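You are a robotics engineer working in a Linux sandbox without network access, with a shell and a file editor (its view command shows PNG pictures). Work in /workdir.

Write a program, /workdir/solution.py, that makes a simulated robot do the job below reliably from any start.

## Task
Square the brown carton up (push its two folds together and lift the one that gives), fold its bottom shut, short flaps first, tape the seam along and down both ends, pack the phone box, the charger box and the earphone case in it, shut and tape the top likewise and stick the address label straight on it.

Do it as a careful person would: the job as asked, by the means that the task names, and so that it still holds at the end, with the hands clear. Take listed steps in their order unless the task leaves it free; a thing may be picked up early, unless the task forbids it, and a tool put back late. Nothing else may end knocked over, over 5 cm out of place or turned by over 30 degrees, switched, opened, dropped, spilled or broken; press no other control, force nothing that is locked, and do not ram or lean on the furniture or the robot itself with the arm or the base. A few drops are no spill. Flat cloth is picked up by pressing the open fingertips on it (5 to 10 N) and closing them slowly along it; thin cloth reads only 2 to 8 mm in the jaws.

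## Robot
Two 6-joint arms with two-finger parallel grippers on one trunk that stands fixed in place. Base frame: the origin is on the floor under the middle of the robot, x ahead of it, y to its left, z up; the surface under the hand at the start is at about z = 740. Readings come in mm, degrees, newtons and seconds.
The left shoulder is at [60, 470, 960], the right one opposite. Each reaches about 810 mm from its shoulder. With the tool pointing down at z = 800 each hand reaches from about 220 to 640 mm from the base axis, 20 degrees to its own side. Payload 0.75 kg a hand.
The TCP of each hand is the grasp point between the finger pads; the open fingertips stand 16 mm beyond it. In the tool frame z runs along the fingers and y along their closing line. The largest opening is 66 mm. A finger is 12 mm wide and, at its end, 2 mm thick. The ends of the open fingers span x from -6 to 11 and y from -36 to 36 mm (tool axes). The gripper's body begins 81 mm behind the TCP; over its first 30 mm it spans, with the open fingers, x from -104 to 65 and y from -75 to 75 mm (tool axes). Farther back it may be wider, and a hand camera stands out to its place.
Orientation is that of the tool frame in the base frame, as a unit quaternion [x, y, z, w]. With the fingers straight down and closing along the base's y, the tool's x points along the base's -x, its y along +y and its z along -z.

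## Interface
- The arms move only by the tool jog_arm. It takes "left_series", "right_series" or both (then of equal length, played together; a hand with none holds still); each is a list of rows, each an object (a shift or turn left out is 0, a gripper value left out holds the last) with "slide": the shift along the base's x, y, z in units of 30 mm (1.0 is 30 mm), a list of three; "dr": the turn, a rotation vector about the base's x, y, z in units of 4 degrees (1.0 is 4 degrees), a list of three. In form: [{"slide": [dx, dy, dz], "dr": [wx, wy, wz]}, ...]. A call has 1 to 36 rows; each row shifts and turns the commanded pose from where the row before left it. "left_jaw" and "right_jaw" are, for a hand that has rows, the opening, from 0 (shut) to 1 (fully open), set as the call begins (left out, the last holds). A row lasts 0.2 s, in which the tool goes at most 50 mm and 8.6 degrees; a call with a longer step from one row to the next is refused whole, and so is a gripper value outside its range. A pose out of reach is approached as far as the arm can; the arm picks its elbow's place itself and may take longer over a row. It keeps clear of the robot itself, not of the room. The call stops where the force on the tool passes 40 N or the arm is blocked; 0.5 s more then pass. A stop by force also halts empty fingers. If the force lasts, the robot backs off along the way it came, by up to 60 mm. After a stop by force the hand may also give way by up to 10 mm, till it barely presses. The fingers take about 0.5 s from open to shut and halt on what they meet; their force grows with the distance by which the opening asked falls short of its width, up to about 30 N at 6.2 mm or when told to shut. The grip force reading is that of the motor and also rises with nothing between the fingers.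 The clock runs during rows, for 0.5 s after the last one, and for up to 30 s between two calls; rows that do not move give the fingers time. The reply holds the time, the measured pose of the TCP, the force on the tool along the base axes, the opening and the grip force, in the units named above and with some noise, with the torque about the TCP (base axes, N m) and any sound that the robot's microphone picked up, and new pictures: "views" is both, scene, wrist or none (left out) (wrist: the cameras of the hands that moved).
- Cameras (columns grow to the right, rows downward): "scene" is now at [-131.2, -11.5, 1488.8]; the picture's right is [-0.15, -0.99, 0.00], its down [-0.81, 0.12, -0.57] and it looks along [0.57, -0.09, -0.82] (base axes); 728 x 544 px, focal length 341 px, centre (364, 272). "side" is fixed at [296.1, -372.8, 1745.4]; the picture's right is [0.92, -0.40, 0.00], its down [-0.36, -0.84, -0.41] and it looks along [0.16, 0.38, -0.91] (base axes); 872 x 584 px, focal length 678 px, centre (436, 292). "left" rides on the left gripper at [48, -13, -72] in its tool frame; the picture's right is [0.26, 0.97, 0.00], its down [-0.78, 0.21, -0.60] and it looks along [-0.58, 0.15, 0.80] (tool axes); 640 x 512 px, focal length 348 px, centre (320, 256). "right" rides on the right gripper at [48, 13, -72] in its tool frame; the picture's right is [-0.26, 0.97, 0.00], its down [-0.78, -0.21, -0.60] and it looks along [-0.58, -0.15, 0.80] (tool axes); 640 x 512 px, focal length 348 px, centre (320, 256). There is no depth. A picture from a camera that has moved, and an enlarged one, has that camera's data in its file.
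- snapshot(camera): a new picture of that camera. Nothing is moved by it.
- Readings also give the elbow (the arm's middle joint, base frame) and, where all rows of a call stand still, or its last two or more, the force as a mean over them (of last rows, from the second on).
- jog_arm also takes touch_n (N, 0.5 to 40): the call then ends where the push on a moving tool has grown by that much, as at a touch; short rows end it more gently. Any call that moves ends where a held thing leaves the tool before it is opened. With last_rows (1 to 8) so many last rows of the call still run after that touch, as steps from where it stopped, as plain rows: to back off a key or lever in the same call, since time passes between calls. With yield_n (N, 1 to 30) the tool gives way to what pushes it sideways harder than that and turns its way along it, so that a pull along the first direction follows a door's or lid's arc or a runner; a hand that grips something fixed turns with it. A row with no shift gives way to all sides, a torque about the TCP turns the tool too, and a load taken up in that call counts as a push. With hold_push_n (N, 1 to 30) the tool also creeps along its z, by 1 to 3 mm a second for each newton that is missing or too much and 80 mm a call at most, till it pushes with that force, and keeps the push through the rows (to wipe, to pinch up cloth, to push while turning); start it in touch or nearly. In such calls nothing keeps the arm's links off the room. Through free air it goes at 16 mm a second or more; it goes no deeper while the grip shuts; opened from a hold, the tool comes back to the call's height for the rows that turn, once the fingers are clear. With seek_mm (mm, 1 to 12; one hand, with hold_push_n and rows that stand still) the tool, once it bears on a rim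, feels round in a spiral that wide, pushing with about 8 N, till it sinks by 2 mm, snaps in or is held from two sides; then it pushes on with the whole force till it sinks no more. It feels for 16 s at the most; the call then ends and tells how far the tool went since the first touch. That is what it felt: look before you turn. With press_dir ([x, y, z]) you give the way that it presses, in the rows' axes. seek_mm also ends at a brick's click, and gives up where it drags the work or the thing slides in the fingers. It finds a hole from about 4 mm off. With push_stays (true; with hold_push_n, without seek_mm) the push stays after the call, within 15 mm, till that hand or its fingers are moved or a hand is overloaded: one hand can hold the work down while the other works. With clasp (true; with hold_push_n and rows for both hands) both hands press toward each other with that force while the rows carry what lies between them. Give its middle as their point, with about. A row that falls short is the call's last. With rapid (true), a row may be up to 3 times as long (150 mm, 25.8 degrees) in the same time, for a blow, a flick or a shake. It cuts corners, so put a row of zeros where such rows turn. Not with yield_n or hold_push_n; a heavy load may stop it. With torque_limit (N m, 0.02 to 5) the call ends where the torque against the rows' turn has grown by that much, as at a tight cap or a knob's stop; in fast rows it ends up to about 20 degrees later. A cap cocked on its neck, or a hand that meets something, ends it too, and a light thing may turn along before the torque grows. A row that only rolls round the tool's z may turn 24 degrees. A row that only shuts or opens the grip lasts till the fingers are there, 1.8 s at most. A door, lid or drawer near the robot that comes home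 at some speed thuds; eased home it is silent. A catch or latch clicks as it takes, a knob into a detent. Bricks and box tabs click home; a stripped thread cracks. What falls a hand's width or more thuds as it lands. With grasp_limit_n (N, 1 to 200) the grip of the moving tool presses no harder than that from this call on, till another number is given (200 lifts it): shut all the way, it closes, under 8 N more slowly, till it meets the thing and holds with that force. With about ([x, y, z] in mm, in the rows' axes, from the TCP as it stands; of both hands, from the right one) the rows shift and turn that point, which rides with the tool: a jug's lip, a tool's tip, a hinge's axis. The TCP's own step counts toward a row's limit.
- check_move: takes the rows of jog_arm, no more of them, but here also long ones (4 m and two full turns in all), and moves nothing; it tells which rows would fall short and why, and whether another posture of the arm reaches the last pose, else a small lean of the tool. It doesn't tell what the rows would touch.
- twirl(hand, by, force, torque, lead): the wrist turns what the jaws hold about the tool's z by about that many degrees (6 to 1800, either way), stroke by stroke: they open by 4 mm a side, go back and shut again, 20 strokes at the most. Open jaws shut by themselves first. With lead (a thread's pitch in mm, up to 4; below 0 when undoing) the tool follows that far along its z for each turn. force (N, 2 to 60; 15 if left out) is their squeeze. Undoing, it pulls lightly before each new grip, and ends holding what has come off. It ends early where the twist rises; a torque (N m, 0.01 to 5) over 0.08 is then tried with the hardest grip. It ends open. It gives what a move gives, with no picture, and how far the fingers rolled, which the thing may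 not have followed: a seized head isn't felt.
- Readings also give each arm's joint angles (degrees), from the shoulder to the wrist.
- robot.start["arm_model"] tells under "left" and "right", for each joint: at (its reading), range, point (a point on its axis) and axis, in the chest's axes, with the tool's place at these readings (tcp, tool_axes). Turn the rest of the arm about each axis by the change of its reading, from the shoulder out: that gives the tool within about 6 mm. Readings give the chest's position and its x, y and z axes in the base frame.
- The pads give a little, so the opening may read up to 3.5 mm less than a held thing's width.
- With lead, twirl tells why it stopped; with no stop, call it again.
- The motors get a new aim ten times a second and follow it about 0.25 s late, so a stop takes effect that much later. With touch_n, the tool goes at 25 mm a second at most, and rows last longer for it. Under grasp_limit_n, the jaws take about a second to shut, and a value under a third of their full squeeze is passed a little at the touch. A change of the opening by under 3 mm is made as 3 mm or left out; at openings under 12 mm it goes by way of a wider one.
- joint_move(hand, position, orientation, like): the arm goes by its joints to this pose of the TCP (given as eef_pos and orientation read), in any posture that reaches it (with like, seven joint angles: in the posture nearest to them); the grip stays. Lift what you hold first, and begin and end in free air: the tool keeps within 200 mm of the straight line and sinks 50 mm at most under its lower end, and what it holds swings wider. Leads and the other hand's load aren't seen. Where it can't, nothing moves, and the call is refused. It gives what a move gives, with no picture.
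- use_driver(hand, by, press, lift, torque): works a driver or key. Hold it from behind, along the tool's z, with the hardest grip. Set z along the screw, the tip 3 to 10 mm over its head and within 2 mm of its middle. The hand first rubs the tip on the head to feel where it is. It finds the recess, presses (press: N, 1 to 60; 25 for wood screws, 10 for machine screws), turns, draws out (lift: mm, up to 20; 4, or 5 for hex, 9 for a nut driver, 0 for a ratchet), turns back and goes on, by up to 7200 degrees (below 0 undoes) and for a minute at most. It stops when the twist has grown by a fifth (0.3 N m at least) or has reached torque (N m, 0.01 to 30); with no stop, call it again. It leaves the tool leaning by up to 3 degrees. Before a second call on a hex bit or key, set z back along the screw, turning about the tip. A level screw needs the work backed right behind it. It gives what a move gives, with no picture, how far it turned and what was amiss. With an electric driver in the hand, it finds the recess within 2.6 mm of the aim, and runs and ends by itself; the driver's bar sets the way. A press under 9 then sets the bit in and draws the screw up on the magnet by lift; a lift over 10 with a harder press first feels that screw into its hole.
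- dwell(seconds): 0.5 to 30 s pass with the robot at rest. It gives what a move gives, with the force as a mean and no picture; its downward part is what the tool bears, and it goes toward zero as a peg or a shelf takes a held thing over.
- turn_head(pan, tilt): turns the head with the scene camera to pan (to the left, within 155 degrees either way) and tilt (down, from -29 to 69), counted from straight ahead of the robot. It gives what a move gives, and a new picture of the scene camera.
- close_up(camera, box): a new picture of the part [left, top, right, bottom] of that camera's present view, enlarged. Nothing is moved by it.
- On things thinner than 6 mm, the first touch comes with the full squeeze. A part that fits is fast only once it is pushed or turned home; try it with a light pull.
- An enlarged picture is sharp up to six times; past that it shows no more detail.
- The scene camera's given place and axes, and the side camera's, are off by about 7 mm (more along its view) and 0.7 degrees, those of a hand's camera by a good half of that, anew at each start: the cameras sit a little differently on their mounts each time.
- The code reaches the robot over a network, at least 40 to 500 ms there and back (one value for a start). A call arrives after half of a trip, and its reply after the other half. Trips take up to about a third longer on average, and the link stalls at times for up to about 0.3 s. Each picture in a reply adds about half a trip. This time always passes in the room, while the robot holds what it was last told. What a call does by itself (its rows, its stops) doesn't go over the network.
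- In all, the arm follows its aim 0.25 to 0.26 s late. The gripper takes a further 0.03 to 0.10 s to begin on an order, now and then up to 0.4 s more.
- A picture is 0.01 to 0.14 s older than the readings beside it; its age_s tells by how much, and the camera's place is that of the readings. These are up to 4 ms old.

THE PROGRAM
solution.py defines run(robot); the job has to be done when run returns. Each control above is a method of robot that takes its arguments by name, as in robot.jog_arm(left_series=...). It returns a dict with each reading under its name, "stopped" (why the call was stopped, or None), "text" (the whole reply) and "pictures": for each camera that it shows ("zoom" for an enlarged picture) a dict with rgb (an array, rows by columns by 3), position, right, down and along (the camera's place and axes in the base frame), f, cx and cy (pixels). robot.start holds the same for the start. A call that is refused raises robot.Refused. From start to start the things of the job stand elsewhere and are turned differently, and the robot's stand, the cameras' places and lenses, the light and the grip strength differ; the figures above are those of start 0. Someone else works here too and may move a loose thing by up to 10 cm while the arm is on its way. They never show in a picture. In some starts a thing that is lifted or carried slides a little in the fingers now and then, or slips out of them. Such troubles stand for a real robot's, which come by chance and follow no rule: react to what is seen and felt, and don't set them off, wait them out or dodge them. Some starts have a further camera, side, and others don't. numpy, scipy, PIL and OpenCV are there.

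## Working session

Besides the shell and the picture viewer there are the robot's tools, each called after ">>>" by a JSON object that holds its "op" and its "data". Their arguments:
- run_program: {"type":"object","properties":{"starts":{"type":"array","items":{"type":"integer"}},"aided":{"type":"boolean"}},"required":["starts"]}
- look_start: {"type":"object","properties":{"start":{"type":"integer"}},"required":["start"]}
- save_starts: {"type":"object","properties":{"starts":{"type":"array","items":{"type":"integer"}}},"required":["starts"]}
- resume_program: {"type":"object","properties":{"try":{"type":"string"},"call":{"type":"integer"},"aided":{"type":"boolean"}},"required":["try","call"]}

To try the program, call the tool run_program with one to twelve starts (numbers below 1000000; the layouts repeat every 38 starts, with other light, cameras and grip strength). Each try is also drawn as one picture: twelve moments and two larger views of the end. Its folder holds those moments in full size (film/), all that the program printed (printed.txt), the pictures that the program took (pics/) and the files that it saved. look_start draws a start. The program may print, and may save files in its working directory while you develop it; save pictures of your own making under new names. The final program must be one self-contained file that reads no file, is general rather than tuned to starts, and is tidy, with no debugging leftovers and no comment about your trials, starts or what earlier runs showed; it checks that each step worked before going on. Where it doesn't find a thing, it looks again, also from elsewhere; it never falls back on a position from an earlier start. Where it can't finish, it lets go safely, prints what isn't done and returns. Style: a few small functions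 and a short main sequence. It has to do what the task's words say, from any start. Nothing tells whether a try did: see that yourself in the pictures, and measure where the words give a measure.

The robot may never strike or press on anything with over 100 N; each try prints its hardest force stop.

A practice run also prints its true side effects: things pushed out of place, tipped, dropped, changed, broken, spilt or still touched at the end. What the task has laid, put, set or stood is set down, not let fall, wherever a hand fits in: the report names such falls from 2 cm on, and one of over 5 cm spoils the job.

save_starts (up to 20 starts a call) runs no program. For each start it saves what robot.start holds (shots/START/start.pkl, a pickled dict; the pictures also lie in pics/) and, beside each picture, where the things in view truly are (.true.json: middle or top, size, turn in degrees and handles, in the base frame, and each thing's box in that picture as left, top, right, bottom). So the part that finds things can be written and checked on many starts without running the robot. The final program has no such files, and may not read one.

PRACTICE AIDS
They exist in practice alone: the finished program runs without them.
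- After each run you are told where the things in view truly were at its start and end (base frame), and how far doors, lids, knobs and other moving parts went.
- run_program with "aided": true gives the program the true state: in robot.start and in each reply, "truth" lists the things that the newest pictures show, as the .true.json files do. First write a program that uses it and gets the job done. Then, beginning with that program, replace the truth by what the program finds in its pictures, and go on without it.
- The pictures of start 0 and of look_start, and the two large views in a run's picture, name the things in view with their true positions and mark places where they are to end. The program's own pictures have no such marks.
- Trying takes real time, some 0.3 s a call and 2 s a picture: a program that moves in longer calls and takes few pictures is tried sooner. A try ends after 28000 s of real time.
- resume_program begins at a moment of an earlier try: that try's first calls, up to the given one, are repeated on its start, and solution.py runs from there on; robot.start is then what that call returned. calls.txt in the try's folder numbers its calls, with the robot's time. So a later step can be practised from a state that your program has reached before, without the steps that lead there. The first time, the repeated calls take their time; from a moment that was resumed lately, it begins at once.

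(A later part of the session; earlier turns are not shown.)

```bash
cd /workdir && cat src/sight.py src/label.py src/job.py
```

```text
# ---------------------------------------------------------------- cameras

# The right hand's camera in its tool frame, and a block round one finger.
HAND_CAMERA = Pose(vec(48, 13, -72), frame(vec(-0.58, -0.15, 0.8), x=vec(-0.26, 0.97, 0)))
FINGER = np.array([(x * way, y, z) for way in (1, -1) for x, y, z in
                   ((8, -2, 18), (8, 5, 18), (16, 14, -8), (26, 42, -45), (26, -2, -45), (26, -2, -75), (26, 42, -75))], float)
DIRECTIONS = np.arange(0, 180, 15)
# A picture with the camera that took it, the readings of the camera's arm, and the limbs of the others.
Shot = namedtuple('Shot', 'camera picture joints width limbs')


class Camera:
    """The head's camera or a hand's, and by how much it is off from where it is said to be."""

    def __init__(self, name, arm=None):
        self.name, self.arm = name, arm
        self.spread = vec(4, 4, 4, 0.4, 0.4, 0.4, 1.5, 0.5, 0.5, 3, 3, 3) if arm else vec(10, 10, 10, 0.7, 0.7, 0.7)
        self.errors = 0 * self.spread       # shift and turn on the mount, then the offsets of the arm's joints
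        self.whole = None

    def shot(self, rig, picture):
        readings = (self.arm.joints - self.arm.offsets, self.arm.width) if self.arm else (None, None)
        return Shot(self, picture, *readings, [limb for arm in rig.arms if arm is not self.arm for limb in arm.limbs()])

    def pose(self, shot, errors):
        """Where the camera truly was for a shot."""
        p, R = vec(*shot.picture['position']), frame(shot.picture['along'], x=shot.picture['right'])
        if not self.arm:
            return Pose(p + errors[:3], rotation(errors[3:]) @ R)
        read, true = self.arm.tcp(shot.joints), self.arm.tcp(shot.joints + errors[6:])
        return Pose(true.p + true.R @ (read.R.T @ (p - read.p) + errors[:3]), true.R @ rotation(errors[3:6]) @ read.R.T @ R)

    def aiming(self, place, point, roll=0.0):
        """The fingertips' pose that has this hand's camera at place, looking at point."""
        mirror = self.arm.mirror
        mount = mirror @ HAND_CAMERA.R @ np.diag([mirror[1, 1], 1, 1])
        R = frame(point - place, y=Z) @ turn(Z, roll) @ mount.T
        return Pose(place + R @ (FINGERTIPS.p - mirror @ HAND_CAMERA.p), R)


class View:
    """A picture, placed in the room."""

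    def __init__(self, shot):
        self.shot, self.rgb, self.f = shot, shot.picture['rgb'], shot.picture['f']
        self.centre = vec(shot.picture['cx'], shot.picture['cy']) - 0.5
        self.p, self.R, _ = shot.camera.pose(shot, shot.camera.errors)
        self.blurred = {}

    def without(self, thing):
        """The same view, with what a thing covers left out."""
        corners = np.array(list(product((-0.5, 0.5), (-0.5, 0.5), (0, 1)))) * thing.size
        corners = thing.centre + corners @ np.array([thing.along, cross(Z, thing.along), Z])
        return View(self.shot._replace(limbs=self.shot.limbs + [(corners, np.ones(8))]))

    def pixels(self, points):
        local = (points - self.p) @ self.R
        return local[..., :2] / np.maximum(local[..., 2:], 1) * self.f + self.centre

    def rays(self, pixels):
        """Unit directions, in the camera's axes, through these pixels."""
        rays = np.c_[(pixels - self.centre) / self.f, np.ones(len(pixels))]
        return rays / np.linalg.norm(rays, axis=1, keepdims=True)

    @cached_property
    def free(self):
        """Where the robot is not in the picture."""
        free, arm = np.ones(self.rgb.shape[:2], np.uint8), self.shot.camera.arm
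        hulls = [(middles + compass(10)[:, None] @ frame(middles[0] - self.p, x=self.R[:, 0]).T * radii[:, None]).reshape(-1, 3)
                 for middles, radii in self.shot.limbs]
        for side in (1, -1) if arm else ():
            p, R, _ = arm.tcp(self.shot.joints + arm.offsets)
            hulls.append(p + ((FINGER + Y * self.shot.width / 2) * (1, side, 1)) @ R.T)
        for corners in hulls:
            if ((corners - self.p) @ self.R[:, 2]).mean() > 0:
                cv2.fillConvexPoly(free, cv2.convexHull(np.int32(np.clip(self.pixels(corners), -2e4, 2e4))), 0)
        return free

    @cached_property
    def features(self):
        """Rays through marked spots, and what these spots look like."""
        grey = np.log(cv2.cvtColor(self.rgb, cv2.COLOR_RGB2GRAY) + np.float32(12))
        even = np.uint8(np.clip(128 + 110 * (grey - cv2.GaussianBlur(grey, (0, 0), 25)), 0, 255))
        spots, looks = cv2.SIFT_create(1200, contrastThreshold=0.02, enable_precise_upscale=True,
                                       ).detectAndCompute(even, cv2.erode(self.free, np.ones((9, 9))))
        if len(spots) < 10:
            return np.zeros((0, 3)), np.zeros((0, 128))
        return self.rays(np.array([spot.pt for spot in spots])), np.sqrt(looks / looks.sum(1, keepdims=True))

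    @cached_property
    def ridges(self):
        """For each of the directions, how clearly an edge runs that way through each pixel: from 0 to 1."""
        image = cv2.GaussianBlur(np.float32(self.rgb), (0, 0), 0.9)
        dx, dy = cv2.Sobel(image, -1, 1, 0), cv2.Sobel(image, -1, 0, 1)
        slopes = (cv2.filter2D(dy * cos(angle) - dx * sin(angle), -1, streak(angle, 5)) for angle in DIRECTIONS)
        strengths = np.array([cv2.transform(slope * slope, np.ones((1, 3))) for slope in slopes])
        usual = np.exp(cv2.GaussianBlur(np.log(strengths.mean(0) + 4), (0, 0), 14))
        crests = [strength >= cv2.dilate(strength, np.uint8(streak(angle + 90, 1) > 0.1))
                  for strength, angle in zip(strengths, DIRECTIONS)]
        return (crests & (strengths > 0.6 * strengths.max(0))) * self.free * strengths / (strengths + 7 * usual)

    def nearness(self, reach):
        """The ridges, spread over about this many pixels, less what is found by chance."""
        reach = max(1, round(reach))
        if reach not in self.blurred:
            disc = cv2.getStructuringElement(cv2.MORPH_ELLIPSE, (reach // 2 * 2 + 1,) * 2)
            maps = (cv2.dilate(cv2.blur(ridge, (3, 3)) * 3 if reach > 2 else ridge, disc) for ridge in self.ridges)
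            maps = (cv2.GaussianBlur(near, (0, 0), reach / 2.5) for near in maps)
            maps = [near - cv2.blur(near, (8 * reach + 1,) * 2) for near in maps]
            self.blurred[reach] = np.pad(maps, ((0, 0), (1, 1), (1, 1))).astype(np.float16)
        return self.blurred[reach]

    def trace(self, points, ways):
        """The pixels of points on edges, and the unit directions in which these edges run there."""
        pixels = self.pixels(points)
        ways = self.pixels(points + ways) - pixels
        return pixels, ways / (np.linalg.norm(ways, axis=-1, keepdims=True) + 1e-9)

    def sample(self, maps, pixels, ways):
        """The values of a padded stack of maps, one for each direction."""
        which = np.rint(np.arctan2(ways[..., 1], ways[..., 0]) / math.pi * len(DIRECTIONS)).astype(int) % len(DIRECTIONS)
        column, row = (np.clip(pixels[..., i] + 1.5, 0, maps.shape[2 - i] - 1).astype(int) for i in (0, 1))
        return maps[which, row, column].astype(np.float32)

    def shows(self, points):
        pixels = np.rint(np.clip(self.pixels(points), -1, self.rgb.shape[1::-1])).astype(int) + 1
        return np.pad(self.free, 1)[pixels[..., 1], pixels[..., 0]] > 0


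def streak(angle, reach):
    """A kernel that averages along a line."""
    x, y = np.meshgrid(*[np.arange(-reach, reach + 1)] * 2)
    kernel = np.maximum(0, 1 - np.abs(y * cos(angle) - x * sin(angle))) * (np.hypot(x, y) < reach + 0.5)
    return np.float32(kernel / kernel.sum())


def look(rig, camera):
    """All that a camera sees."""
    camera.whole = camera.shot(rig, rig.call('snapshot', camera=camera.name)['pictures'][camera.name])
    return View(camera.whole)


def look_at(rig, camera, point, radius):
    """What a camera sees within about this radius of a point, enlarged."""
    whole = View(camera.whole) if camera.whole and not camera.arm else look(rig, camera)
    size = vec(*whole.rgb.shape[1::-1])
    half = np.clip(radius * whole.f / norm(point - whole.p) / size[0], 1 / 12, 1 / 2) * size
    if half[0] > 0.4 * size[0] and camera.arm:
        return whole
    middle = np.clip(whole.pixels(point), half, size - half)
    box = [int(round(value)) for value in (*(middle - half), *(middle + half))]
    return View(camera.shot(rig, rig.call('close_up', camera=camera.name, box=box)['pictures']['zoom']))


# ---------------------------------------------------------------- calibration

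def matches(a, b):
    """Pairs of rays with which two views see the same spots."""
    (rays_a, looks_a), (rays_b, looks_b) = a.features, b.features
    if not len(rays_a) or not len(rays_b) or norm(a.p - b.p) < 20:
        return np.zeros((0, 6))
    alike = looks_a @ looks_b.T
    partner, (second, best) = alike.argmax(1), np.partition(alike, -2, axis=1)[:, -2:].T
    sure = (alike.argmax(0)[partner] == np.arange(len(partner))) & (1 - best < 0.64 * (1 - second))
    pairs = np.c_[rays_a[sure], rays_b[partner[sure]]]
    pairs = pairs[np.abs(miss(b.p - a.p, pairs[:, :3] @ a.R.T, pairs[:, 3:] @ b.R.T)) < 12]
    if len(pairs) < 14:
        return pairs[:0]
    spots = pairs[:, :2] / pairs[:, 2:3], pairs[:, 3:5] / pairs[:, 5:]
    agree = cv2.findEssentialMat(*spots, np.eye(3), cv2.RANSAC, 0.999, 0.003)[1]
    agree = np.zeros(len(pairs), bool) if agree is None else agree.ravel() > 0
    return pairs[agree] if agree.sum() > max(12, 0.4 * len(pairs)) else pairs[:0]


def miss(baseline, rays_a, rays_b):
    """By how many degrees pairs of rays from two places fail to meet."""
    scale = np.sqrt((np.cross(baseline, rays_a) ** 2 + np.cross(baseline, rays_b) ** 2).sum(-1) + 1e-6)
    return np.degrees((baseline * np.cross(rays_a, rays_b)).sum(-1) / scale)


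def fit(residuals, start, spread, scales):
    """Robust least squares, less tolerant with each scale, for values that lie within about spread of start.

    Gives the values, and how uncertain they still are.
    """
    values = start
    for scale in scales:
        now = residuals(values)
        slopes = np.array([residuals(values + step) - now for step in np.diag(spread * 1e-3)]) * 1e3
        weighted = slopes / (1 + (now / scale) ** 2) ** 2 / scale ** 2
        covariance = np.linalg.inv(weighted @ slopes.T + np.eye(len(start)))
        values = values - spread * (covariance @ (weighted @ now + (values - start) / spread))
    return values, spread * np.sqrt(np.diag(covariance))


def fit_cameras(cameras, views):
    """Finds the errors of cameras and joints that make the views agree; tells how uncertain the wrists still are, in degrees."""
    found = [(i, j, matches(views[i], views[j])[:120]) for i, j in combinations(range(len(views)), 2)]
    first, second = np.repeat([(i, j) for i, j, _ in found], [len(pairs) for _, _, pairs in found], axis=0).T
    pairs = np.vstack([pairs for _, _, pairs in found])
    spread = np.concatenate([camera.spread for camera in cameras])

    def errors_in(values):
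        return dict(zip(cameras, np.split(values, np.cumsum([len(camera.spread) for camera in cameras]))))

    def misses(values):
        errors = errors_in(values)
        poses = [view.shot.camera.pose(view.shot, errors[view.shot.camera]) for view in views]
        p, R = np.array([pose.p for pose in poses]), np.array([pose.R for pose in poses])
        rays = np.einsum('nij,nj->ni', R[first], pairs[:, :3]), np.einsum('nij,nj->ni', R[second], pairs[:, 3:])
        return miss(p[second] - p[first], *rays)

    values, doubt = fit(misses, 0 * spread, spread, (5, 4, 2, 1, 0.5, 0.3, 0.2, 0.15, 0.15))
    for camera, errors in errors_in(values).items():
        camera.errors = errors
        if camera.arm:
            camera.arm.set_offsets(errors[6:])
    return max(doubts[9:11].max() for camera, doubts in errors_in(doubt).items() if camera.arm)


def calibration_poses(arm):
    """Varied poses, high over the table, from which a hand's camera sees the printed things at the back."""
    draw = np.random.default_rng(0).uniform
    while True:
        place = vec(draw(250, 520), 140 * arm.side - 110 + draw(-190, 190), draw(940, 1120))
        point = vec(draw(520, 700), 110 * arm.side - 70 + draw(-200, 200), 800)
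        pose = arm.camera.aiming(place, point, draw(-150, 150))
        q = arm.posture(pose)
        if (q is not None and q[2] > 55 and q[4] > 22 and np.abs(q[[3, 5]]).max() < 135 and pose.p[0] < 520
                and arm.clearance(pose, [Thing(TABLE * Z, X, (2000, 2000, 100))], 66) > 45):
            yield pose


def calibrate(rig):
    """Learns from pictures how far the joints' readings and the cameras' places are off."""
    rig.retire()
    rig.head.whole = rig.head.shot(rig, rig.call('turn_head', pan=-11, tilt=52)['pictures']['scene'])
    views = [look_at(rig, rig.head, point, 290) for point in (vec(680, -260, 830), vec(640, 200, 810), vec(420, 60, TABLE))]
    poses = {arm: calibration_poses(arm) for arm in rig.arms}
    for count in (10, 8):
        for arm in rig.arms:
            for pose in sorted(islice(poses[arm], count), key=lambda pose: arm.solve(pose)[5]):
                rig.swing({arm: pose})
                views.append(look(rig, arm.camera))
            rig.retire(arm)
        doubt = fit_cameras([rig.head, rig.left.camera, rig.right.camera], views)
        if doubt < 0.15:
            return
    raise Trouble('the cameras show too little to calibrate the arms')


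def views_of(rig, point, radius):
    """Ever more views of a place: the head's with the free hands out of the way, a wider one, then these hands' own, too."""
    rig.retire()
    yield [look_at(rig, rig.head, point, radius)]
    views = [look_at(rig, rig.head, point, 1.3 * radius)]
    yield views
    for arm in sorted((arm for arm in rig.arms if not arm.busy), key=lambda arm: -arm.side * point[1]):
        place = point + arm.homeward(point) * max(170, norm(arm.mirror @ SHOULDER - point) - 470)
        rig.swing({arm: arm.camera.aiming(at_height(place, 1120), point)}, jaws={arm: 66})
        views = views + [look(rig, arm.camera)]
        rig.retire(arm)
        yield from (views, views[-1:])
# ---------------------------------------------------------------- label

PINCHED = SIZES['label'][0] / 2 - 14        # how far from its middle the fingertips take the label
# The left hand on the label's free end: which way up it is, how far it is swung round in the label's plane, and its slope.
Pinch = namedtuple('Pinch', 'roll swing slope')


def on_label(pinch, point, along, slope):
    """The fingertips at a point of the label, whose end they hold bent up by slope."""
    across = cross(Z, along)
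    return Pose(point, turn(across, slope) @ turn(Z, pinch.swing) @ frame(along, x=across * pinch.roll))


def peeling(pinch, label):
    """The left hand's poses before the label's free end, round it, and having drawn the label off."""
    at = on_label(pinch, label.centre + Z * label.size[2] - label.along * PINCHED, label.along, pinch.slope)
    return shifted(at, -26 * label.along), at, shifted(at, -30 * label.along + 40 * Z), shifted(at, -35 * label.along + 120 * Z)


def label_place(box):
    return box.top + Z * CARD / 2 + cross(Z, box.along) * 28


def laying(pinch, box, height=0.0, back=0.0):
    slope = math.degrees(math.asin(min(0.7, 0.42 / cos(pinch.swing))))
    return on_label(pinch, label_place(box) + box.along * (PINCHED + back) + Z * height, -box.along, slope)


def choose_pinch(rig):
    """The flattest way to take the label that keeps the hand off the carton and serves to lay it, too."""
    hand, scene = rig.left, rig.scene
    options = map(Pinch._make, product((1, -1), range(-60, 31, 10), range(20, 61, 5)))
    for pinch in sorted(options, key=lambda pinch: pinch.slope + 0.4 * abs(pinch.swing)):
        poses = peeling(pinch, scene.label)
        if (all(map(hand.reaches, (*poses, laying(pinch, scene.box), laying(pinch, scene.box, 100, 60))))
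                and min(hand.clearance(pose, [scene.carton], 36) for pose in poses) > 12):
            return pinch
    raise Trouble('the label is out of reach')


def take_label(rig):
    hand = rig.left
    for _ in range(4):
        label, pinch = rig.scene.label, choose_pinch(rig); 'DRY' in globals() or print(pinch)
        rig.swing({hand: hand.raised(peeling(pinch, label)[0], 80)}, jaws={hand: 50})
        if confirm(rig, hand, 'label', label.centre, label.along):
            before, at, *off = peeling(pinch, rig.scene.label)
            rig.reach({hand: before}, jaws={hand: 36})
            rig.reach({hand: at}, speed=10); lsee(rig,'at')
            rig.grip(hand, 0)
            rig.move({hand: off[0]}, speed=6); lsee(rig,'pull')
            rig.move({hand: off[1]}, speed=10); lsee(rig,'off')
            return pinch
        find(rig, 'label', label.centre)
    raise Trouble('the label cannot be picked up')


def dab(rig, box, places):
    """Presses the label on with the right hand's fingertips, at these places along it."""
    def pose(along, height=0.0, force=0.0):
        return Pose(label_place(box) + box.along * along + Z * (height + 2), leaning(-box.along, 25, x=-box.along), -force * Z)

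    for along in places:
        if norm(rig.right.target.p - pose(along).p) > 60:
            rig.swing({rig.right: pose(along, 60)}, jaws={rig.right: 36})
        rig.reach({rig.right: pose(along, 12)}, speed=15)
        rig.move({rig.right: [pose(along, 0, 2), pose(along, 0, 7), pose(along, 0, 7), pose(along), pose(along, 12)]}, speed=8)


def lay_label(rig, pinch):
    """Lets the label's hanging end down on the carton, and presses it on from there."""
    left, box = rig.left, rig.scene.box
    rig.swing({left: laying(pinch, box, 110)})
    rig.reach({left: laying(pinch, box, 75)}); lsee(rig,'over')
    rig.move({left: [laying(pinch, box, *stop) for stop in ((50, 10), (30, 4), (10, 1))]}, speed=8); lsee(rig,'10')
    dab(rig, box, (-49, -35, -21, -7)); lsee(rig,'dabbed')
    rig.move({left: laying(pinch, box, 16, 1)}, jaws={left: 14}, rest=3)
    rig.move({left: laying(pinch, box, 18, 45)}, speed=6); lsee(rig,'out')
    rig.move({left: laying(pinch, box, 100, 60)})
    dab(rig, box, (7, 21, 35, 49)); lsee(rig,'done')


def label_on(rig, box):
    """Looks whether the label lies straight on the carton."""
    def model(values, eye):
        return block(vec(*values[:2], box.top[2] + CARD / 2), (*SIZES['label'][:2], 0), turn(Z, values[2]), 5)

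    guess = vec(*label_place(box)[:2], yaw_of(box.along))
    values = make_sure(rig, 'label', box.top, 160, lambda views: locate(views, model, [guess], (30, 30), 25, 4)); pr('label',values-guess)
    return abs(wrap(values[2] - guess[2])) < 6


def stick_label(rig):
    find(rig, 'label', rig.scene.label.centre)
    lay_label(rig, take_label(rig))
    if not label_on(rig, find_box(rig, rig.scene.box)):
        raise Trouble('the label is not straight')
# ---------------------------------------------------------------- the job

def let_go(rig):
    """Sets down what the hands still hold, and draws them back from what they touch."""
    for arm in rig.arms:
        with suppress(Trouble):
            if arm.load:
                rig.feel({arm: -Z}, most=arm.pose.p[2] - TABLE)
        arm.release()
        with suppress(Trouble):
            rig.move({arm: arm.pose}, jaws={arm: max(30, arm.width + 12)}, rest=3, grasp_limit_n=200)
            if arm.pose.p[2] < TABLE + 260:
                rig.move({arm: [arm.raised(backed_off(arm.pose, 30), 20), arm.raised(backed_off(arm.pose, 60), 70)]}, speed=15)
    with suppress(Trouble):
        rig.retire()


def find_carton(rig):
    scene = rig.scene
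    if scene.box:
        find_box(rig, scene.box._replace(taped=False), *SIDES)
    elif scene.carton:
        find_loose_carton(rig)
        for name in STOWAGE:
            find(rig, name, scene.goods[name].centre if name in scene.goods else None)


def look_again(rig):
    """Finds the carton after trouble, and brings the tape gun back if it was dropped."""
    find_carton(rig)
    if rig.scene.gun_home:
        bring_gun_home(rig)
        find_carton(rig)


def attempt(rig, step):
    """Tells whether a step worked; after trouble it is taken up again from what is then seen."""
    for retry in range(4):
        try:
            if retry:
                look_again(rig)
            step(rig)
            return True
        except Exception as trouble:
            print(f'Trouble: {trouble}'); dev_trouble(rig,trouble)
            let_go(rig)
    return False


STEPS = {
    'calibrate the arms': calibrate,
    'find the things': survey,
    'square the carton up': square_up,
    'shut and tape its bottom': lambda rig: seal(rig, fold_bottom),
    'turn it over': turn_over,
    **{f'pack the {name}': partial(pack_good, name=name) for name in STOWAGE},
    'shut and tape its top': lambda rig: seal(rig, fold_top),
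    'stick the label on': stick_label,
}


def run(robot):
    rig = Rig(robot)
    for done, step in enumerate(STEPS.values()):
        if not attempt(rig, step):
            print('Not done: ' + ', '.join(list(STEPS)[done:]))
            return
    print('The carton is packed, taped and labelled.')
```

```bash
cd /workdir && cat src/find.py src/scene.py
```

```text
# ---------------------------------------------------------------- finding things by their edges

# Points on the edges of something, the ways these edges run, and the blocks (middle, axes, half sizes) that can hide them.
# A model makes such a shape from some values, the first of them x, y and yaw, and from the place of the eye.
Shape = namedtuple('Shape', 'points ways blocks')
# A model's values, and how well its edges then agree with the pictures.
Match = namedtuple('Match', 'values score')


def best_of(matches):
    return max(matches, key=lambda match: match.score)


@cache
def block_edges(size, spacing):
    points, ways = [], []
    for axis, length in enumerate(size):
        count = round(length / spacing)
        for corner in {(a * size[axis - 2] / 2, b * size[axis - 1] / 2) for a in (-1, 1) for b in (-1, 1)}:
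            points += [np.roll((length * ((i + 0.5) / count - 0.5), *corner), axis) for i in range(count)]
            ways += count * [np.eye(3)[axis]]
    return np.array(points), np.array(ways)


def block(middle, size, axes=np.eye(3), spacing=8):
    points, ways = block_edges(size, spacing)
    return Shape(middle + points @ axes.T, ways @ axes.T, [(middle, axes, np.divide(size, 2))])


def ring(middle, radius, count):
    return Shape(middle + compass(count) * radius, np.cross(Z, compass(count)), [])


def drum(middle, radius, width, eye, count):
    """The near face of a cylinder about z, the half of its far rim that shows, and its sides."""
    near, facing = Z * math.copysign(width / 2, eye[2] - middle[2]), turn(Z, yaw_of(eye - middle) - 90)
    rim = compass(count)[:count // 2] @ facing.T
    sides = [middle + facing[:, 0] * radius * side + near * part for side in (-1, 1) for part in np.linspace(-0.8, 0.8, 6)]
    far = Shape(middle - near + rim * radius, np.cross(Z, rim), [])
    return joined(ring(middle + near, radius, count), far, Shape(sides, 12 * [Z], []))


def pebble(middle, size, eye):
    """The outline of a block with well rounded edges."""
    reach = compass(90) @ frame(middle - eye, x=vec(1, 0.1, 0)).T * np.divide(size, 2)
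    rim = np.cbrt(reach) / (np.abs(reach) ** (4 / 3)).sum(1, keepdims=True) ** 0.25 * np.divide(size, 2)
    run = np.cumsum(np.linalg.norm(rim - np.roll(rim, 1, axis=0), axis=1))
    points = np.array([np.interp(np.linspace(0, run[-1], 41), run, column, period=run[-1]) for column in rim.T]).T
    return Shape(middle + (points[1:] + points[:-1]) / 2, np.diff(points, axis=0), [])


def joined(*shapes):
    return Shape(np.vstack([shape.points for shape in shapes]), np.vstack([shape.ways for shape in shapes]),
                 [solid for shape in shapes for solid in shape.blocks])


def placed(shape, p, R):
    blocks = [(p + R @ middle, R @ axes, half) for middle, axes, half in shape.blocks]
    return Shape(p + shape.points @ R.T, shape.ways @ R.T, blocks)


def on_table(make):
    """The model of a thing that stands on the table; make gives its shape from the eye's place and the further values."""
    def model(values, eye):
        p, R = vec(*values[:2], TABLE), turn(Z, values[2])
        return placed(make((eye - p) @ R, *values[3:]), p, R)
    return model


def in_sight(view, shape):
    """Which points of a shape none of its own blocks hides."""
    clear = np.ones(len(shape.points), bool)
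    for middle, axes, half in shape.blocks:
        starts, ends = (shape.points - middle) @ axes, (view.p - middle) @ axes
        crossings = (np.multiply.outer((-1, 1), np.maximum(half - 0.3, 0))[:, None] - starts) / (ends - starts + 1e-9)
        enter, leave = crossings.min(0).max(1), crossings.max(0).min(1)
        clear &= (leave <= np.maximum(enter, 0)) | (enter > 1)
    return np.flatnonzero(clear)


def agreement(views, model, values, tolerance, shifts=ZERO[None], most=1000):
    """How well the edges of a model, moved by each of the shifts, lie on those in the views."""
    total, count = 0.0, 0
    for view in views:
        shape = model(values, view.p)
        chosen = in_sight(view, shape)
        chosen = chosen[::1 + len(chosen) // most]
        near = view.nearness(tolerance * view.f / 100 / math.ceil(norm(shape.points.mean(0) - view.p) / 100))
        points = shape.points[chosen] + shifts[:, None]
        total += view.sample(near, *view.trace(points, shape.ways[chosen])).sum(1)
        count += 0.3 * len(chosen) + 0.7 * view.shows(points).sum(1)
    return total / count


def scan(views, model, guess, reach, swing, step, keep=1):
    """The best few places, within reach in x and y and swing in yaw of a guess, on a grid with this step in mm."""
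    shifts = np.array([(x, y, 0) for x in steps(reach[0], step) for y in steps(reach[1], step)])
    radius = np.linalg.norm(model(guess, views[0].p).points[:, :2] - guess[:2], axis=1).max()
    moves = [np.pad(vec(0, 0, yaw), (0, len(guess) - 3)) for yaw in steps(swing, math.degrees(1.3 * step / radius))]
    scores = np.array([agreement(views, model, guess + move, step, shifts, 100 if len(shifts) > 200 else 300) for move in moves])
    best = []
    for _ in range(keep):
        i, j = np.unravel_index(scores.argmax(), scores.shape)
        best.append(guess + moves[i] + np.pad(shifts[j], (0, len(guess) - 3)))
        scores[max(0, i - 2):i + 3, np.linalg.norm(shifts - shifts[j], axis=1) < 2.5 * step] = -1
    return best


def evidence(view, shape):
    """How much of a shape's edges a view bears out, less how much it does not; edges that coincide there count once."""
    chosen = np.intersect1d(in_sight(view, shape), np.flatnonzero(view.shows(shape.points)))
    scale = view.f / norm(shape.points.mean(0) - view.p)
    pixels, ways = map(np.float32, view.trace(shape.points[chosen], shape.ways[chosen]))
    along, across = (axes @ pixels.T - (axes * pixels).sum(1)[:, None] for axes in (ways, ways[:, ::-1] * np.float32((1, -1))))
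    overlap = np.exp(-np.minimum((along ** 2 / 64 + across ** 2 / 16) / scale ** 2 + 4 - 4 * (ways @ ways.T) ** 2, 20)).sum(1)
    return ((view.sample(view.nearness(4 * scale), pixels, ways) - 0.27) / overlap).sum()


def tune(views, model, values, index, options):
    """The values with one of them changed to the option that suits the views best; in doubt, it stays about as it is."""
    def merit(option):
        return sum(evidence(view, model(option, view.p)) for view in views) + 2 * math.exp(-((option - values)[index] / 14) ** 2)

    return max((np.where(np.arange(len(values)) == index, option, values) for option in options), key=merit)


def steps(reach, step):
    return np.linspace(-reach, reach, 2 * math.ceil(reach / step) + 1)


def refine(views, model, values, spread, reaches=(4, 2.5, 1.5)):
    """Draws the edges of a model onto the nearest clear ones, within these reaches in mm."""
    for reach in reaches:
        pulls = []
        for view in views:
            shape = model(values, view.p)
            chosen = in_sight(view, shape)
            scale = view.f / norm(shape.points.mean(0) - view.p)
            pixels, ways = view.trace(shape.points[chosen], shape.ways[chosen])
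            normals, offsets = ways[:, ::-1] * (-1, 1), steps(max(2, 1.5 * reach * scale), 0.5)
            clarity = view.sample(view.nearness(1), pixels + normals * offsets[:, None, None], ways)
            nearest = (clarity * np.exp(-(offsets[:, None] / offsets[-1]) ** 2)).argmax(0)
            weights = np.maximum(clarity[nearest, np.arange(len(chosen))], 0) * min(1, 1 / scale)
            pulls.append((view, chosen, pixels + normals * offsets[nearest, None], normals * weights[:, None]))

        def residuals(values):
            return np.concatenate([((view.pixels(model(values, view.p).points[chosen]) - goals) * normals).sum(1)
                                   for view, chosen, goals, normals in pulls])

        values = fit(residuals, values, spread, (reach / 2, reach / 4))[0]
    return Match(values, np.mean([agreement(views, model, values, tolerance) for tolerance in (2, 5)]))


def locate(views, model, guesses, reach, swing, step=6, keep=2, spread=vec(10, 10, 5)):
    """The best match of a model within reach and swing of some guesses."""
    found = [values for guess in guesses for values in scan(views, model, guess, reach, swing, step, keep)]
    found = [scan(views, model, values, (step, step), min(swing, 5), 3)[0] for values in found]
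    return best_of(refine(views, model, values, spread) for values in found)


def plan_of(view, tint, x, y, height=0.0):
    """A weighted sum of log red, green and blue, on a level grid."""
    points = np.dstack(np.meshgrid(x, y, [TABLE + height], indexing='ij'))
    shade = np.log(view.rgb + np.float32(12)) @ np.float32(tint)
    return cv2.remap(shade, np.float32(view.pixels(points)), None, cv2.INTER_LINEAR, None, cv2.BORDER_REPLICATE)


def contrasts(view, kind, middle, reach):
    """The places within reach of a middle, and by how much the colour of this kind of thing stands out at each."""
    x, y = (middle[i] + steps(reach[i] + 60, 4) for i in (0, 1))
    plan = plan_of(view, kind.tint, x, y, kind.height)
    contrast = cv2.GaussianBlur(plan, (0, 0), kind.radius / 8) - cv2.GaussianBlur(plan, (0, 0), kind.radius / 3)
    return np.dstack(np.meshgrid(x, y, indexing='ij'))[12:-12, 12:-12], contrast[12:-12, 12:-12]


def exposed(view, shape, screens):
    """Whether these blocks leave nearly all of a shape open to a view."""
    return len(in_sight(view, shape._replace(blocks=screens))) > 0.85 * len(shape.points)


def search(views, kind, guess, reach, swing, screens=()):
    """The best match in outline and colour of a kind of thing, among the places that either points to and no screen hides."""
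    def match_near(place):
        values, score = locate(views, kind.model, [vec(*place[:2], guess[2])], (45, 45), swing, 5)
        colours = [contrasts(view, kind, values, (8, 8))[1].max()
                   for view in views if exposed(view, kind.model(values, view.p), screens)]
        return Match(values, score * np.clip(max(colours, default=0) / 0.12, 0, 1))

    places, contrast = contrasts(views[0], kind, guess, reach)
    peaks = contrast >= cv2.dilate(contrast, np.ones((15, 15)))
    places = [*places[peaks][np.argsort(-contrast[peaks])[:3]], *scan(views, kind.model, guess, reach, swing, 8, 3)]
    return best_of(map(match_near, places))


# ---------------------------------------------------------------- what the things look like

LONG, SHORT, WALL, FLAP, CARD = 220.0, 150.0, 96.0, 76.0, 3.3      # inner sizes of the carton, and its thickness
SIZES = {'phone box': (140, 58, 34), 'charger box': (75, 50, 34), 'earphone case': (58, 46, 24), 'label': (114, 76, 75)}
# The gun's frame: the origin in the roller, x from the handle to the roller, y to the blade's side.
GUN_HANDLE, GUN_HUB, GUN_HEIGHT = vec(-235, 32.6, 0), vec(-105.2, 59.7, 0), 29.0
UPRIGHT, SHUT = (0, 0, 0, 0), (90, 90, 90, 90)


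def tube(skew, upper=UPRIGHT, lower=UPRIGHT):
    """The carton about its middle, skew degrees off square, with its flaps folded in by these angles from side x on."""
    a, b, parts = X * LONG / 2, level(90 + skew) * SHORT / 2, []
    for side, (middle, half) in enumerate(((a, b), (b, -a), (-a, -b), (-b, a))):
        along, outward, length, hinge = unit(half), cross(unit(half), Z), (SHORT, LONG)[side % 2], WALL / 2 - (3.7, 0)[side % 2]
        middle = middle + outward * CARD / 2
        parts.append(block(middle, (length, CARD, 2 * hinge), np.c_[along, outward, Z], 10))
        for up, angle in ((Z, upper[side]), (-Z, lower[side])):
            way = up * cos(angle) - outward * sin(angle)
            axes = np.c_[along, cross(way, along), way]
            parts.append(block(middle + up * hinge + way * FLAP / 2, (length - 5, CARD, FLAP), axes, 10))
    return joined(*parts)


@lru_cache
def lying_tube(opening):
    """The carton on a long wall, its left fold toward x, with the middle of its upper wall over the origin."""
    return placed(tube(90 - opening), vec(SHORT / 2 * cos(opening), 0, CARD + SHORT / 2 * sin(opening)), np.c_[X, Z, -Y])


def gun_shape(eye):
    face = ring(GUN_HUB + 24 * Z, 38, 36) if eye[2] > 0 else block(vec(-100, 43, -27), (160, 58, 0), spacing=12)
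    handle = block(GUN_HANDLE + 5 * X, (125, 22, 26), spacing=6)
    return joined(drum(GUN_HUB, 54, 48, eye, 48), face, drum(ZERO, 12, 52, eye, 16), handle)


def lying_gun(point, x, y, yaw, upturned=0):
    """The pose of the gun on the table, with this point of it at x, y."""
    R = turn(Z, yaw) @ (turn(X, 180) @ turn(Y, 4) if upturned > 0.5 else np.eye(3))
    return Pose(vec(x, y, TABLE + GUN_HEIGHT) - at_height(R @ point, (R @ GUN_HUB)[2]), R)


def gun_at(pose, eye):
    return placed(gun_shape((eye - pose.p) @ pose.R), pose.p, pose.R)


# A model, and the thing's most telling patch: weights of log red, green and blue that mark it, its height and its radius.
Kind = namedtuple('Kind', 'model tint height radius')
KINDS = {
    'phone box': Kind(on_table(lambda eye: block(17 * Z, SIZES['phone box'], spacing=6)), (-0.2, 0.4, 0.6), 28, 45),
    'charger box': Kind(on_table(lambda eye: block(17 * Z, SIZES['charger box'], spacing=4)), (1, -0.5, -0.3), 12, 28),
    'earphone case': Kind(on_table(lambda eye: pebble(12 * Z, (59, 46.5, 26), eye)), (-0.7, 1, -0.3), 14, 24),
    'label': Kind(on_table(lambda eye: block(75 * Z, (114, 76, 0), spacing=5)), (0.3, 0.3, 0.4), 75, 38),
    'tape gun': Kind(lambda values, eye: gun_at(lying_gun(GUN_HUB, *values), eye), (-1, 0, 1), 54, 30),
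}
HANDLE = Kind(on_table(lambda eye: block(25 * Z, (125, 22, 26), spacing=5)), (-1, 0, 1), 30, 16)
LYING = on_table(lambda eye, opening=2: lying_tube(opening))
BOTTOM_UP = on_table(lambda eye, skew, *flaps: placed(tube(skew, flaps), Z * (FLAP + WALL / 2), np.eye(3)))
TOP_UP = on_table(lambda eye, skew, *flaps: placed(tube(skew, flaps, SHUT), Z * (CARD / 2 + WALL / 2), np.eye(3)))


def bare_wood(view):
    """Where the bare table ends: in x at its front and at the placard, in y at the mat and on the right."""
    def steepest_rise(x, y, percentile, span):
        """Along x or y, whichever runs in steps of 4 mm, the place where the red of the wood sets in most sharply."""
        plan = plan_of(view, (1, 0, -1), x, y)
        places, plan = (x, plan) if abs(x[1] - x[0]) == 4 else (y, plan.T)
        redness = np.percentile(plan, percentile, axis=1)
        return (places[span:] + places[:-span])[(redness[span:] - redness[:-span]).argmax()] / 2

    front = steepest_rise(np.arange(200, 400, 4), np.arange(-400, 150, 8), 35, 1) + 12
    return (front, steepest_rise(np.arange(860, 560, -4), np.arange(-340, -100, 8), 20, 6),
            steepest_rise(front + np.arange(20, 260, 6), np.arange(334, 126, -4), 50, 5),
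            steepest_rise(front + np.arange(10, 480, 6), np.arange(-820, -560, 4), 65, 2))
# ---------------------------------------------------------------- where things are

# A standing carton: the middle of its upper rim, at the height of the long flaps' hinges, the way of its seam, how far it
# is off square, how far its upper flaps are folded in, from the side that the seam points to on, and whether tape holds them.
Box = namedtuple('Box', 'top along skew flaps taped', defaults=(0.0, UPRIGHT, False))
# A lying carton: the middle of its lower right edge, the way to its left fold, and how far it is open.
Tube = namedtuple('Tube', 'corner along opening')
LONG_SIDES, SHORT_SIDES = (90, 270), (0, 180)       # in degrees from the way of the seam
SIDES = LONG_SIDES + SHORT_SIDES
# The part of the table where a thing is looked for: its middle and half sizes, and how far the thing may be turned.
WHEREABOUTS = {'goods': ((450, 10), (220, 290), 90), 'label': ((610, 110), (170, 200), 50),
               'tape gun': ((520, -500), (170, 170), 50)}
# The score from which a match is trusted.
SURE = {'phone box': 0.33, 'charger box': 0.33, 'earphone case': 0.28, 'label': 0.33, 'tape gun': 0.3, 'held gun': 0.2,
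        'fallen gun': 0.25, 'carton': 0.26}


def block_round(gun, margin=0):
    return Thing(at_height(gun.p + gun.R @ vec(-141, 51, 0), TABLE), gun.R[:, 0], (307 + 2 * margin, 125 + 2 * margin, 58))


def model_of(box):
    return BOTTOM_UP if box.top[2] > TABLE + WALL + FLAP / 2 else TOP_UP


def values_of(box):
    return vec(*box.top[:2], yaw_of(box.along), box.skew, *box.flaps)


class Scene:
    """Where the things of the job were last seen."""

    def __init__(self):
        self.edge = self.mat = self.carton = self.tube = self.box = self.gun = self.gun_home = self.label = None
        self.goods, self.misses, self.side, self.back = {}, [], -600, 700

    @property
    def feeder(self):
        label = self.label
        return [label, Thing(label.centre + 26 * label.along, label.along, (120, 122, 75))] if label else []

    @property
    def wall(self):
        return Thing(vec(0, self.side - 516, TABLE), X, (4000, 1000, 2000))

    @property
    def placard(self):
        return Thing(vec(self.back + 200, -260, TABLE), X, (400, 480, 100))

    def screens(self):
        """The blocks that may hide a thing on the table, or whose print may be taken for one."""
        blocks = [(self.placard.centre + 50 * Z, np.eye(3), np.divide(self.placard.size, 2))]
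        return blocks + (model_of(self.box)(values_of(self.box), ZERO).blocks if self.box else [])

    def obstacles(self):
        return [thing for thing in (self.carton, self.gun and block_round(self.gun), *self.feeder, *self.goods.values()) if thing]

    def note(self, name, values):
        centre, along = vec(*values[:2], TABLE), level(values[2])
        if name == 'tape gun':
            self.gun = lying_gun(GUN_HUB, *values)
        elif name == 'label':
            self.label = Thing(centre, along, SIZES[name])
        else:
            self.goods[name] = Thing(centre, along, SIZES[name])

    def note_tube(self, x, y, yaw, opening):
        along, overhang, height = level(yaw), SHORT * cos(opening), SHORT * sin(opening) + 2 * CARD
        self.box, self.tube = None, Tube(vec(x, y, TABLE) + along * (overhang - LONG / 2), along, opening)
        self.carton = Thing(vec(x, y, TABLE) + along * overhang / 2, along, (LONG + abs(overhang), WALL + 2 * FLAP, height))

    def note_box(self, box):
        rise, spread = FLAP * cos(min(map(abs, box.flaps))), -FLAP * sin(min(0, *box.flaps))
        size = (LONG + 8, SHORT + 8 + 2 * spread, box.top[2] - TABLE + rise + 2)
        self.box, self.carton = box, Thing(at_height(box.top, TABLE), box.along, size)


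def make_sure(rig, name, point, radius, match_in):
    """Looks, if need be again and from elsewhere, till the views give a good match; gives its values."""
    for views in views_of(rig, point, radius):
        match = match_in(views)
        if match.score > SURE[name]:
            return match.values
    raise Trouble(f'the {name} is nowhere to be seen')


def find(rig, name, near=None):
    """Finds a good, the label or the tape gun: near a place, or else wherever such a thing may lie."""
    def look_within(middle, reach):
        rig.scene.note(name, make_sure(rig, name, vec(*middle, TABLE + 30), max(reach) + 110,
                                       lambda views: search(views, KINDS[name], vec(*middle, 0), reach, swing, screens)))

    screens = rig.scene.screens() if name in STOWAGE else ()
    *area, swing = WHEREABOUTS['goods' if name in STOWAGE else name]
    if near is not None:
        with suppress(Trouble):
            return look_within(near[:2], (125, 125))
    look_within(*area)


def find_fallen_gun(rig):
    """Finds the tape gun where it belongs, or else by its handle, whichever way round and up it has come to lie."""
    def model(values, eye):
        return gun_at(lying_gun(GUN_HANDLE, *values), eye)

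    def match_in(views):
        views = [view.without(rig.scene.carton) for view in views]
        x, y, yaw = search(views, HANDLE, middle, (230, 300), 90).values
        options = [(vec(x, y, yaw + about, upturned), 36, 8) for about, upturned in product((0, 180), (0, 1))]
        return best_of(locate(views, model, [guess], (reach, reach), swing, 5, 2, vec(10, 10, 5, 0.1))
                       for guess, reach, swing in options + [(at_home, 70, 35)])

    home, middle = rig.scene.gun_home, vec(460, -370, 0)
    at_home = vec(*(home.p + home.R @ GUN_HANDLE)[:2], yaw_of(home.R[:, 0]), 0)
    rig.scene.gun = lying_gun(GUN_HANDLE, *make_sure(rig, 'fallen gun', middle + TABLE * Z, 400, match_in))
    return rig.scene.gun


def confirm(rig, arm, name, centre, along):
    """Looks from a hand at what it is about to take; tells whether it is still there, and notes where it is if that shows."""
    views, guess = [look(rig, arm.camera)], vec(*centre[:2], yaw_of(along))
    options = [(guess, 10, 8), (guess, 80, 0)] + [(guess + 90 * Z, 14, 8)] * (name == 'earphone case')
    values, score = best_of(locate(views, KINDS[name].model, [guess], (reach, reach), swing, 4)
                            for guess, reach, swing in options)
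    there = score > 0.7 * SURE[name] and norm(values[:2] - centre[:2]) < 22
    rig.scene.goods.pop(name, None)
    if there or score > SURE[name]:
        rig.scene.note(name, values)
    return there


def match_flat(views):
    values, score = locate(views, LYING, [vec(420, -240, 90)], (190, 210), 110, 10, 5)
    return Match(np.r_[values, 2], score)


def roof_of(tube):
    """The middle of the lying carton's upper wall."""
    return tube.corner + tube.along * (LONG / 2 - SHORT * cos(tube.opening)) + Z * (SHORT * sin(tube.opening) + 1.5 * CARD)


def match_tube(views, tube, reach, swing):
    """The best match of the lying carton, however far it is open, within reach and swing of where it is expected."""
    spread = vec(10, 10, 5, 8)
    guesses = [vec(*roof_of(tube._replace(opening=opening))[:2], yaw_of(tube.along), opening) for opening in (2, 30, 55, 88)]
    values = locate(views, LYING, guesses, reach, swing, 8, 1, spread).values
    return refine(views, LYING, tune(views, LYING, values, 3, np.arange(2, 110, 3)), spread)


def find_flat(rig):
    rig.scene.note_tube(*make_sure(rig, 'carton', vec(430, -170, TABLE), 400, match_flat))


def find_tube(rig):
    tube = rig.scene.tube
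    middle = tube.corner + 35 * tube.along + 60 * Z
    rig.scene.note_tube(*make_sure(rig, 'carton', middle, 290, lambda views: match_tube(views, tube, (45, 70), 16)))


def match_box(views, box, reach, swing, sides=SIDES, skews=(-7, 0, 7)):
    """The best match of the standing carton within reach and swing of this one; the flaps on these sides may stand anyhow."""
    model, spread = model_of(box), vec(10, 10, 5, 5, 8, 8, 8, 8)
    guesses = [values_of(box._replace(skew=box.skew + skew)) for skew in skews]
    values = locate(views, model, guesses, (reach, reach), swing, 7, 2, spread).values
    expected = refine(views, model, values, spread)
    values = tune(views, model, values, 3, values[3] + steps(9, 3))
    for side in sides:
        if side % 180 or min(values[5::2]) < 70:
            values = tune(views, model, values, 4 + side // 90, np.arange(-42, 91, 4) if side % 180 else np.arange(-10, 103, 4))
    return best_of([expected, refine(views, model, values, spread)])


def find_box(rig, box, *sides, reach=28, swing=12):
    """Finds the standing carton, which is expected as given, and how far the flaps on these sides are folded in."""
    def match_in(views):
        match = match_box(views, box, reach, swing, sides, (0,))
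        for enough, wider in ((0.31, 35), (SURE['carton'], 90)):
            if match.score < enough:
                match = best_of([match, match_box(views, box, 120, wider, () if box.taped else SIDES)])
        return match

    x, y, yaw, skew, *flaps = make_sure(rig, 'carton', box.top - 20 * Z, 190 + reach, match_in)
    rig.scene.note_box(Box(vec(x, y, box.top[2]), level(yaw), skew, tuple(flaps), box.taped))
    return rig.scene.box


def find_loose_carton(rig):
    """Finds the carton, whose flaps are still straight, whether it lies flat, lies open or stands."""
    def match_in(views):
        return best_of([match_flat(views), match_tube(views, tube, (130, 150), 45), match_box(views, box, 130, 90, ())])

    middle = vec(410, -170, TABLE)
    tube, box = Tube(middle - 35 * Y, Y, 2), Box(middle + vec(0, 50, FLAP + WALL), level(125))
    x, y, yaw, *more = make_sure(rig, 'carton', middle + 60 * Z, 400, match_in)
    if len(more) == 1:
        rig.scene.note_tube(x, y, yaw, *more)
    else:
        rig.scene.note_box(Box(vec(x, y, box.top[2]), level(yaw), more[0], tuple(more[1:])))


def survey(rig):
    rig.retire()
    rig.scene.edge, rig.scene.back, rig.scene.mat, rig.scene.side = bare_wood(look(rig, rig.head))
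    for name in KINDS:
        find(rig, name)
    find_flat(rig)
```

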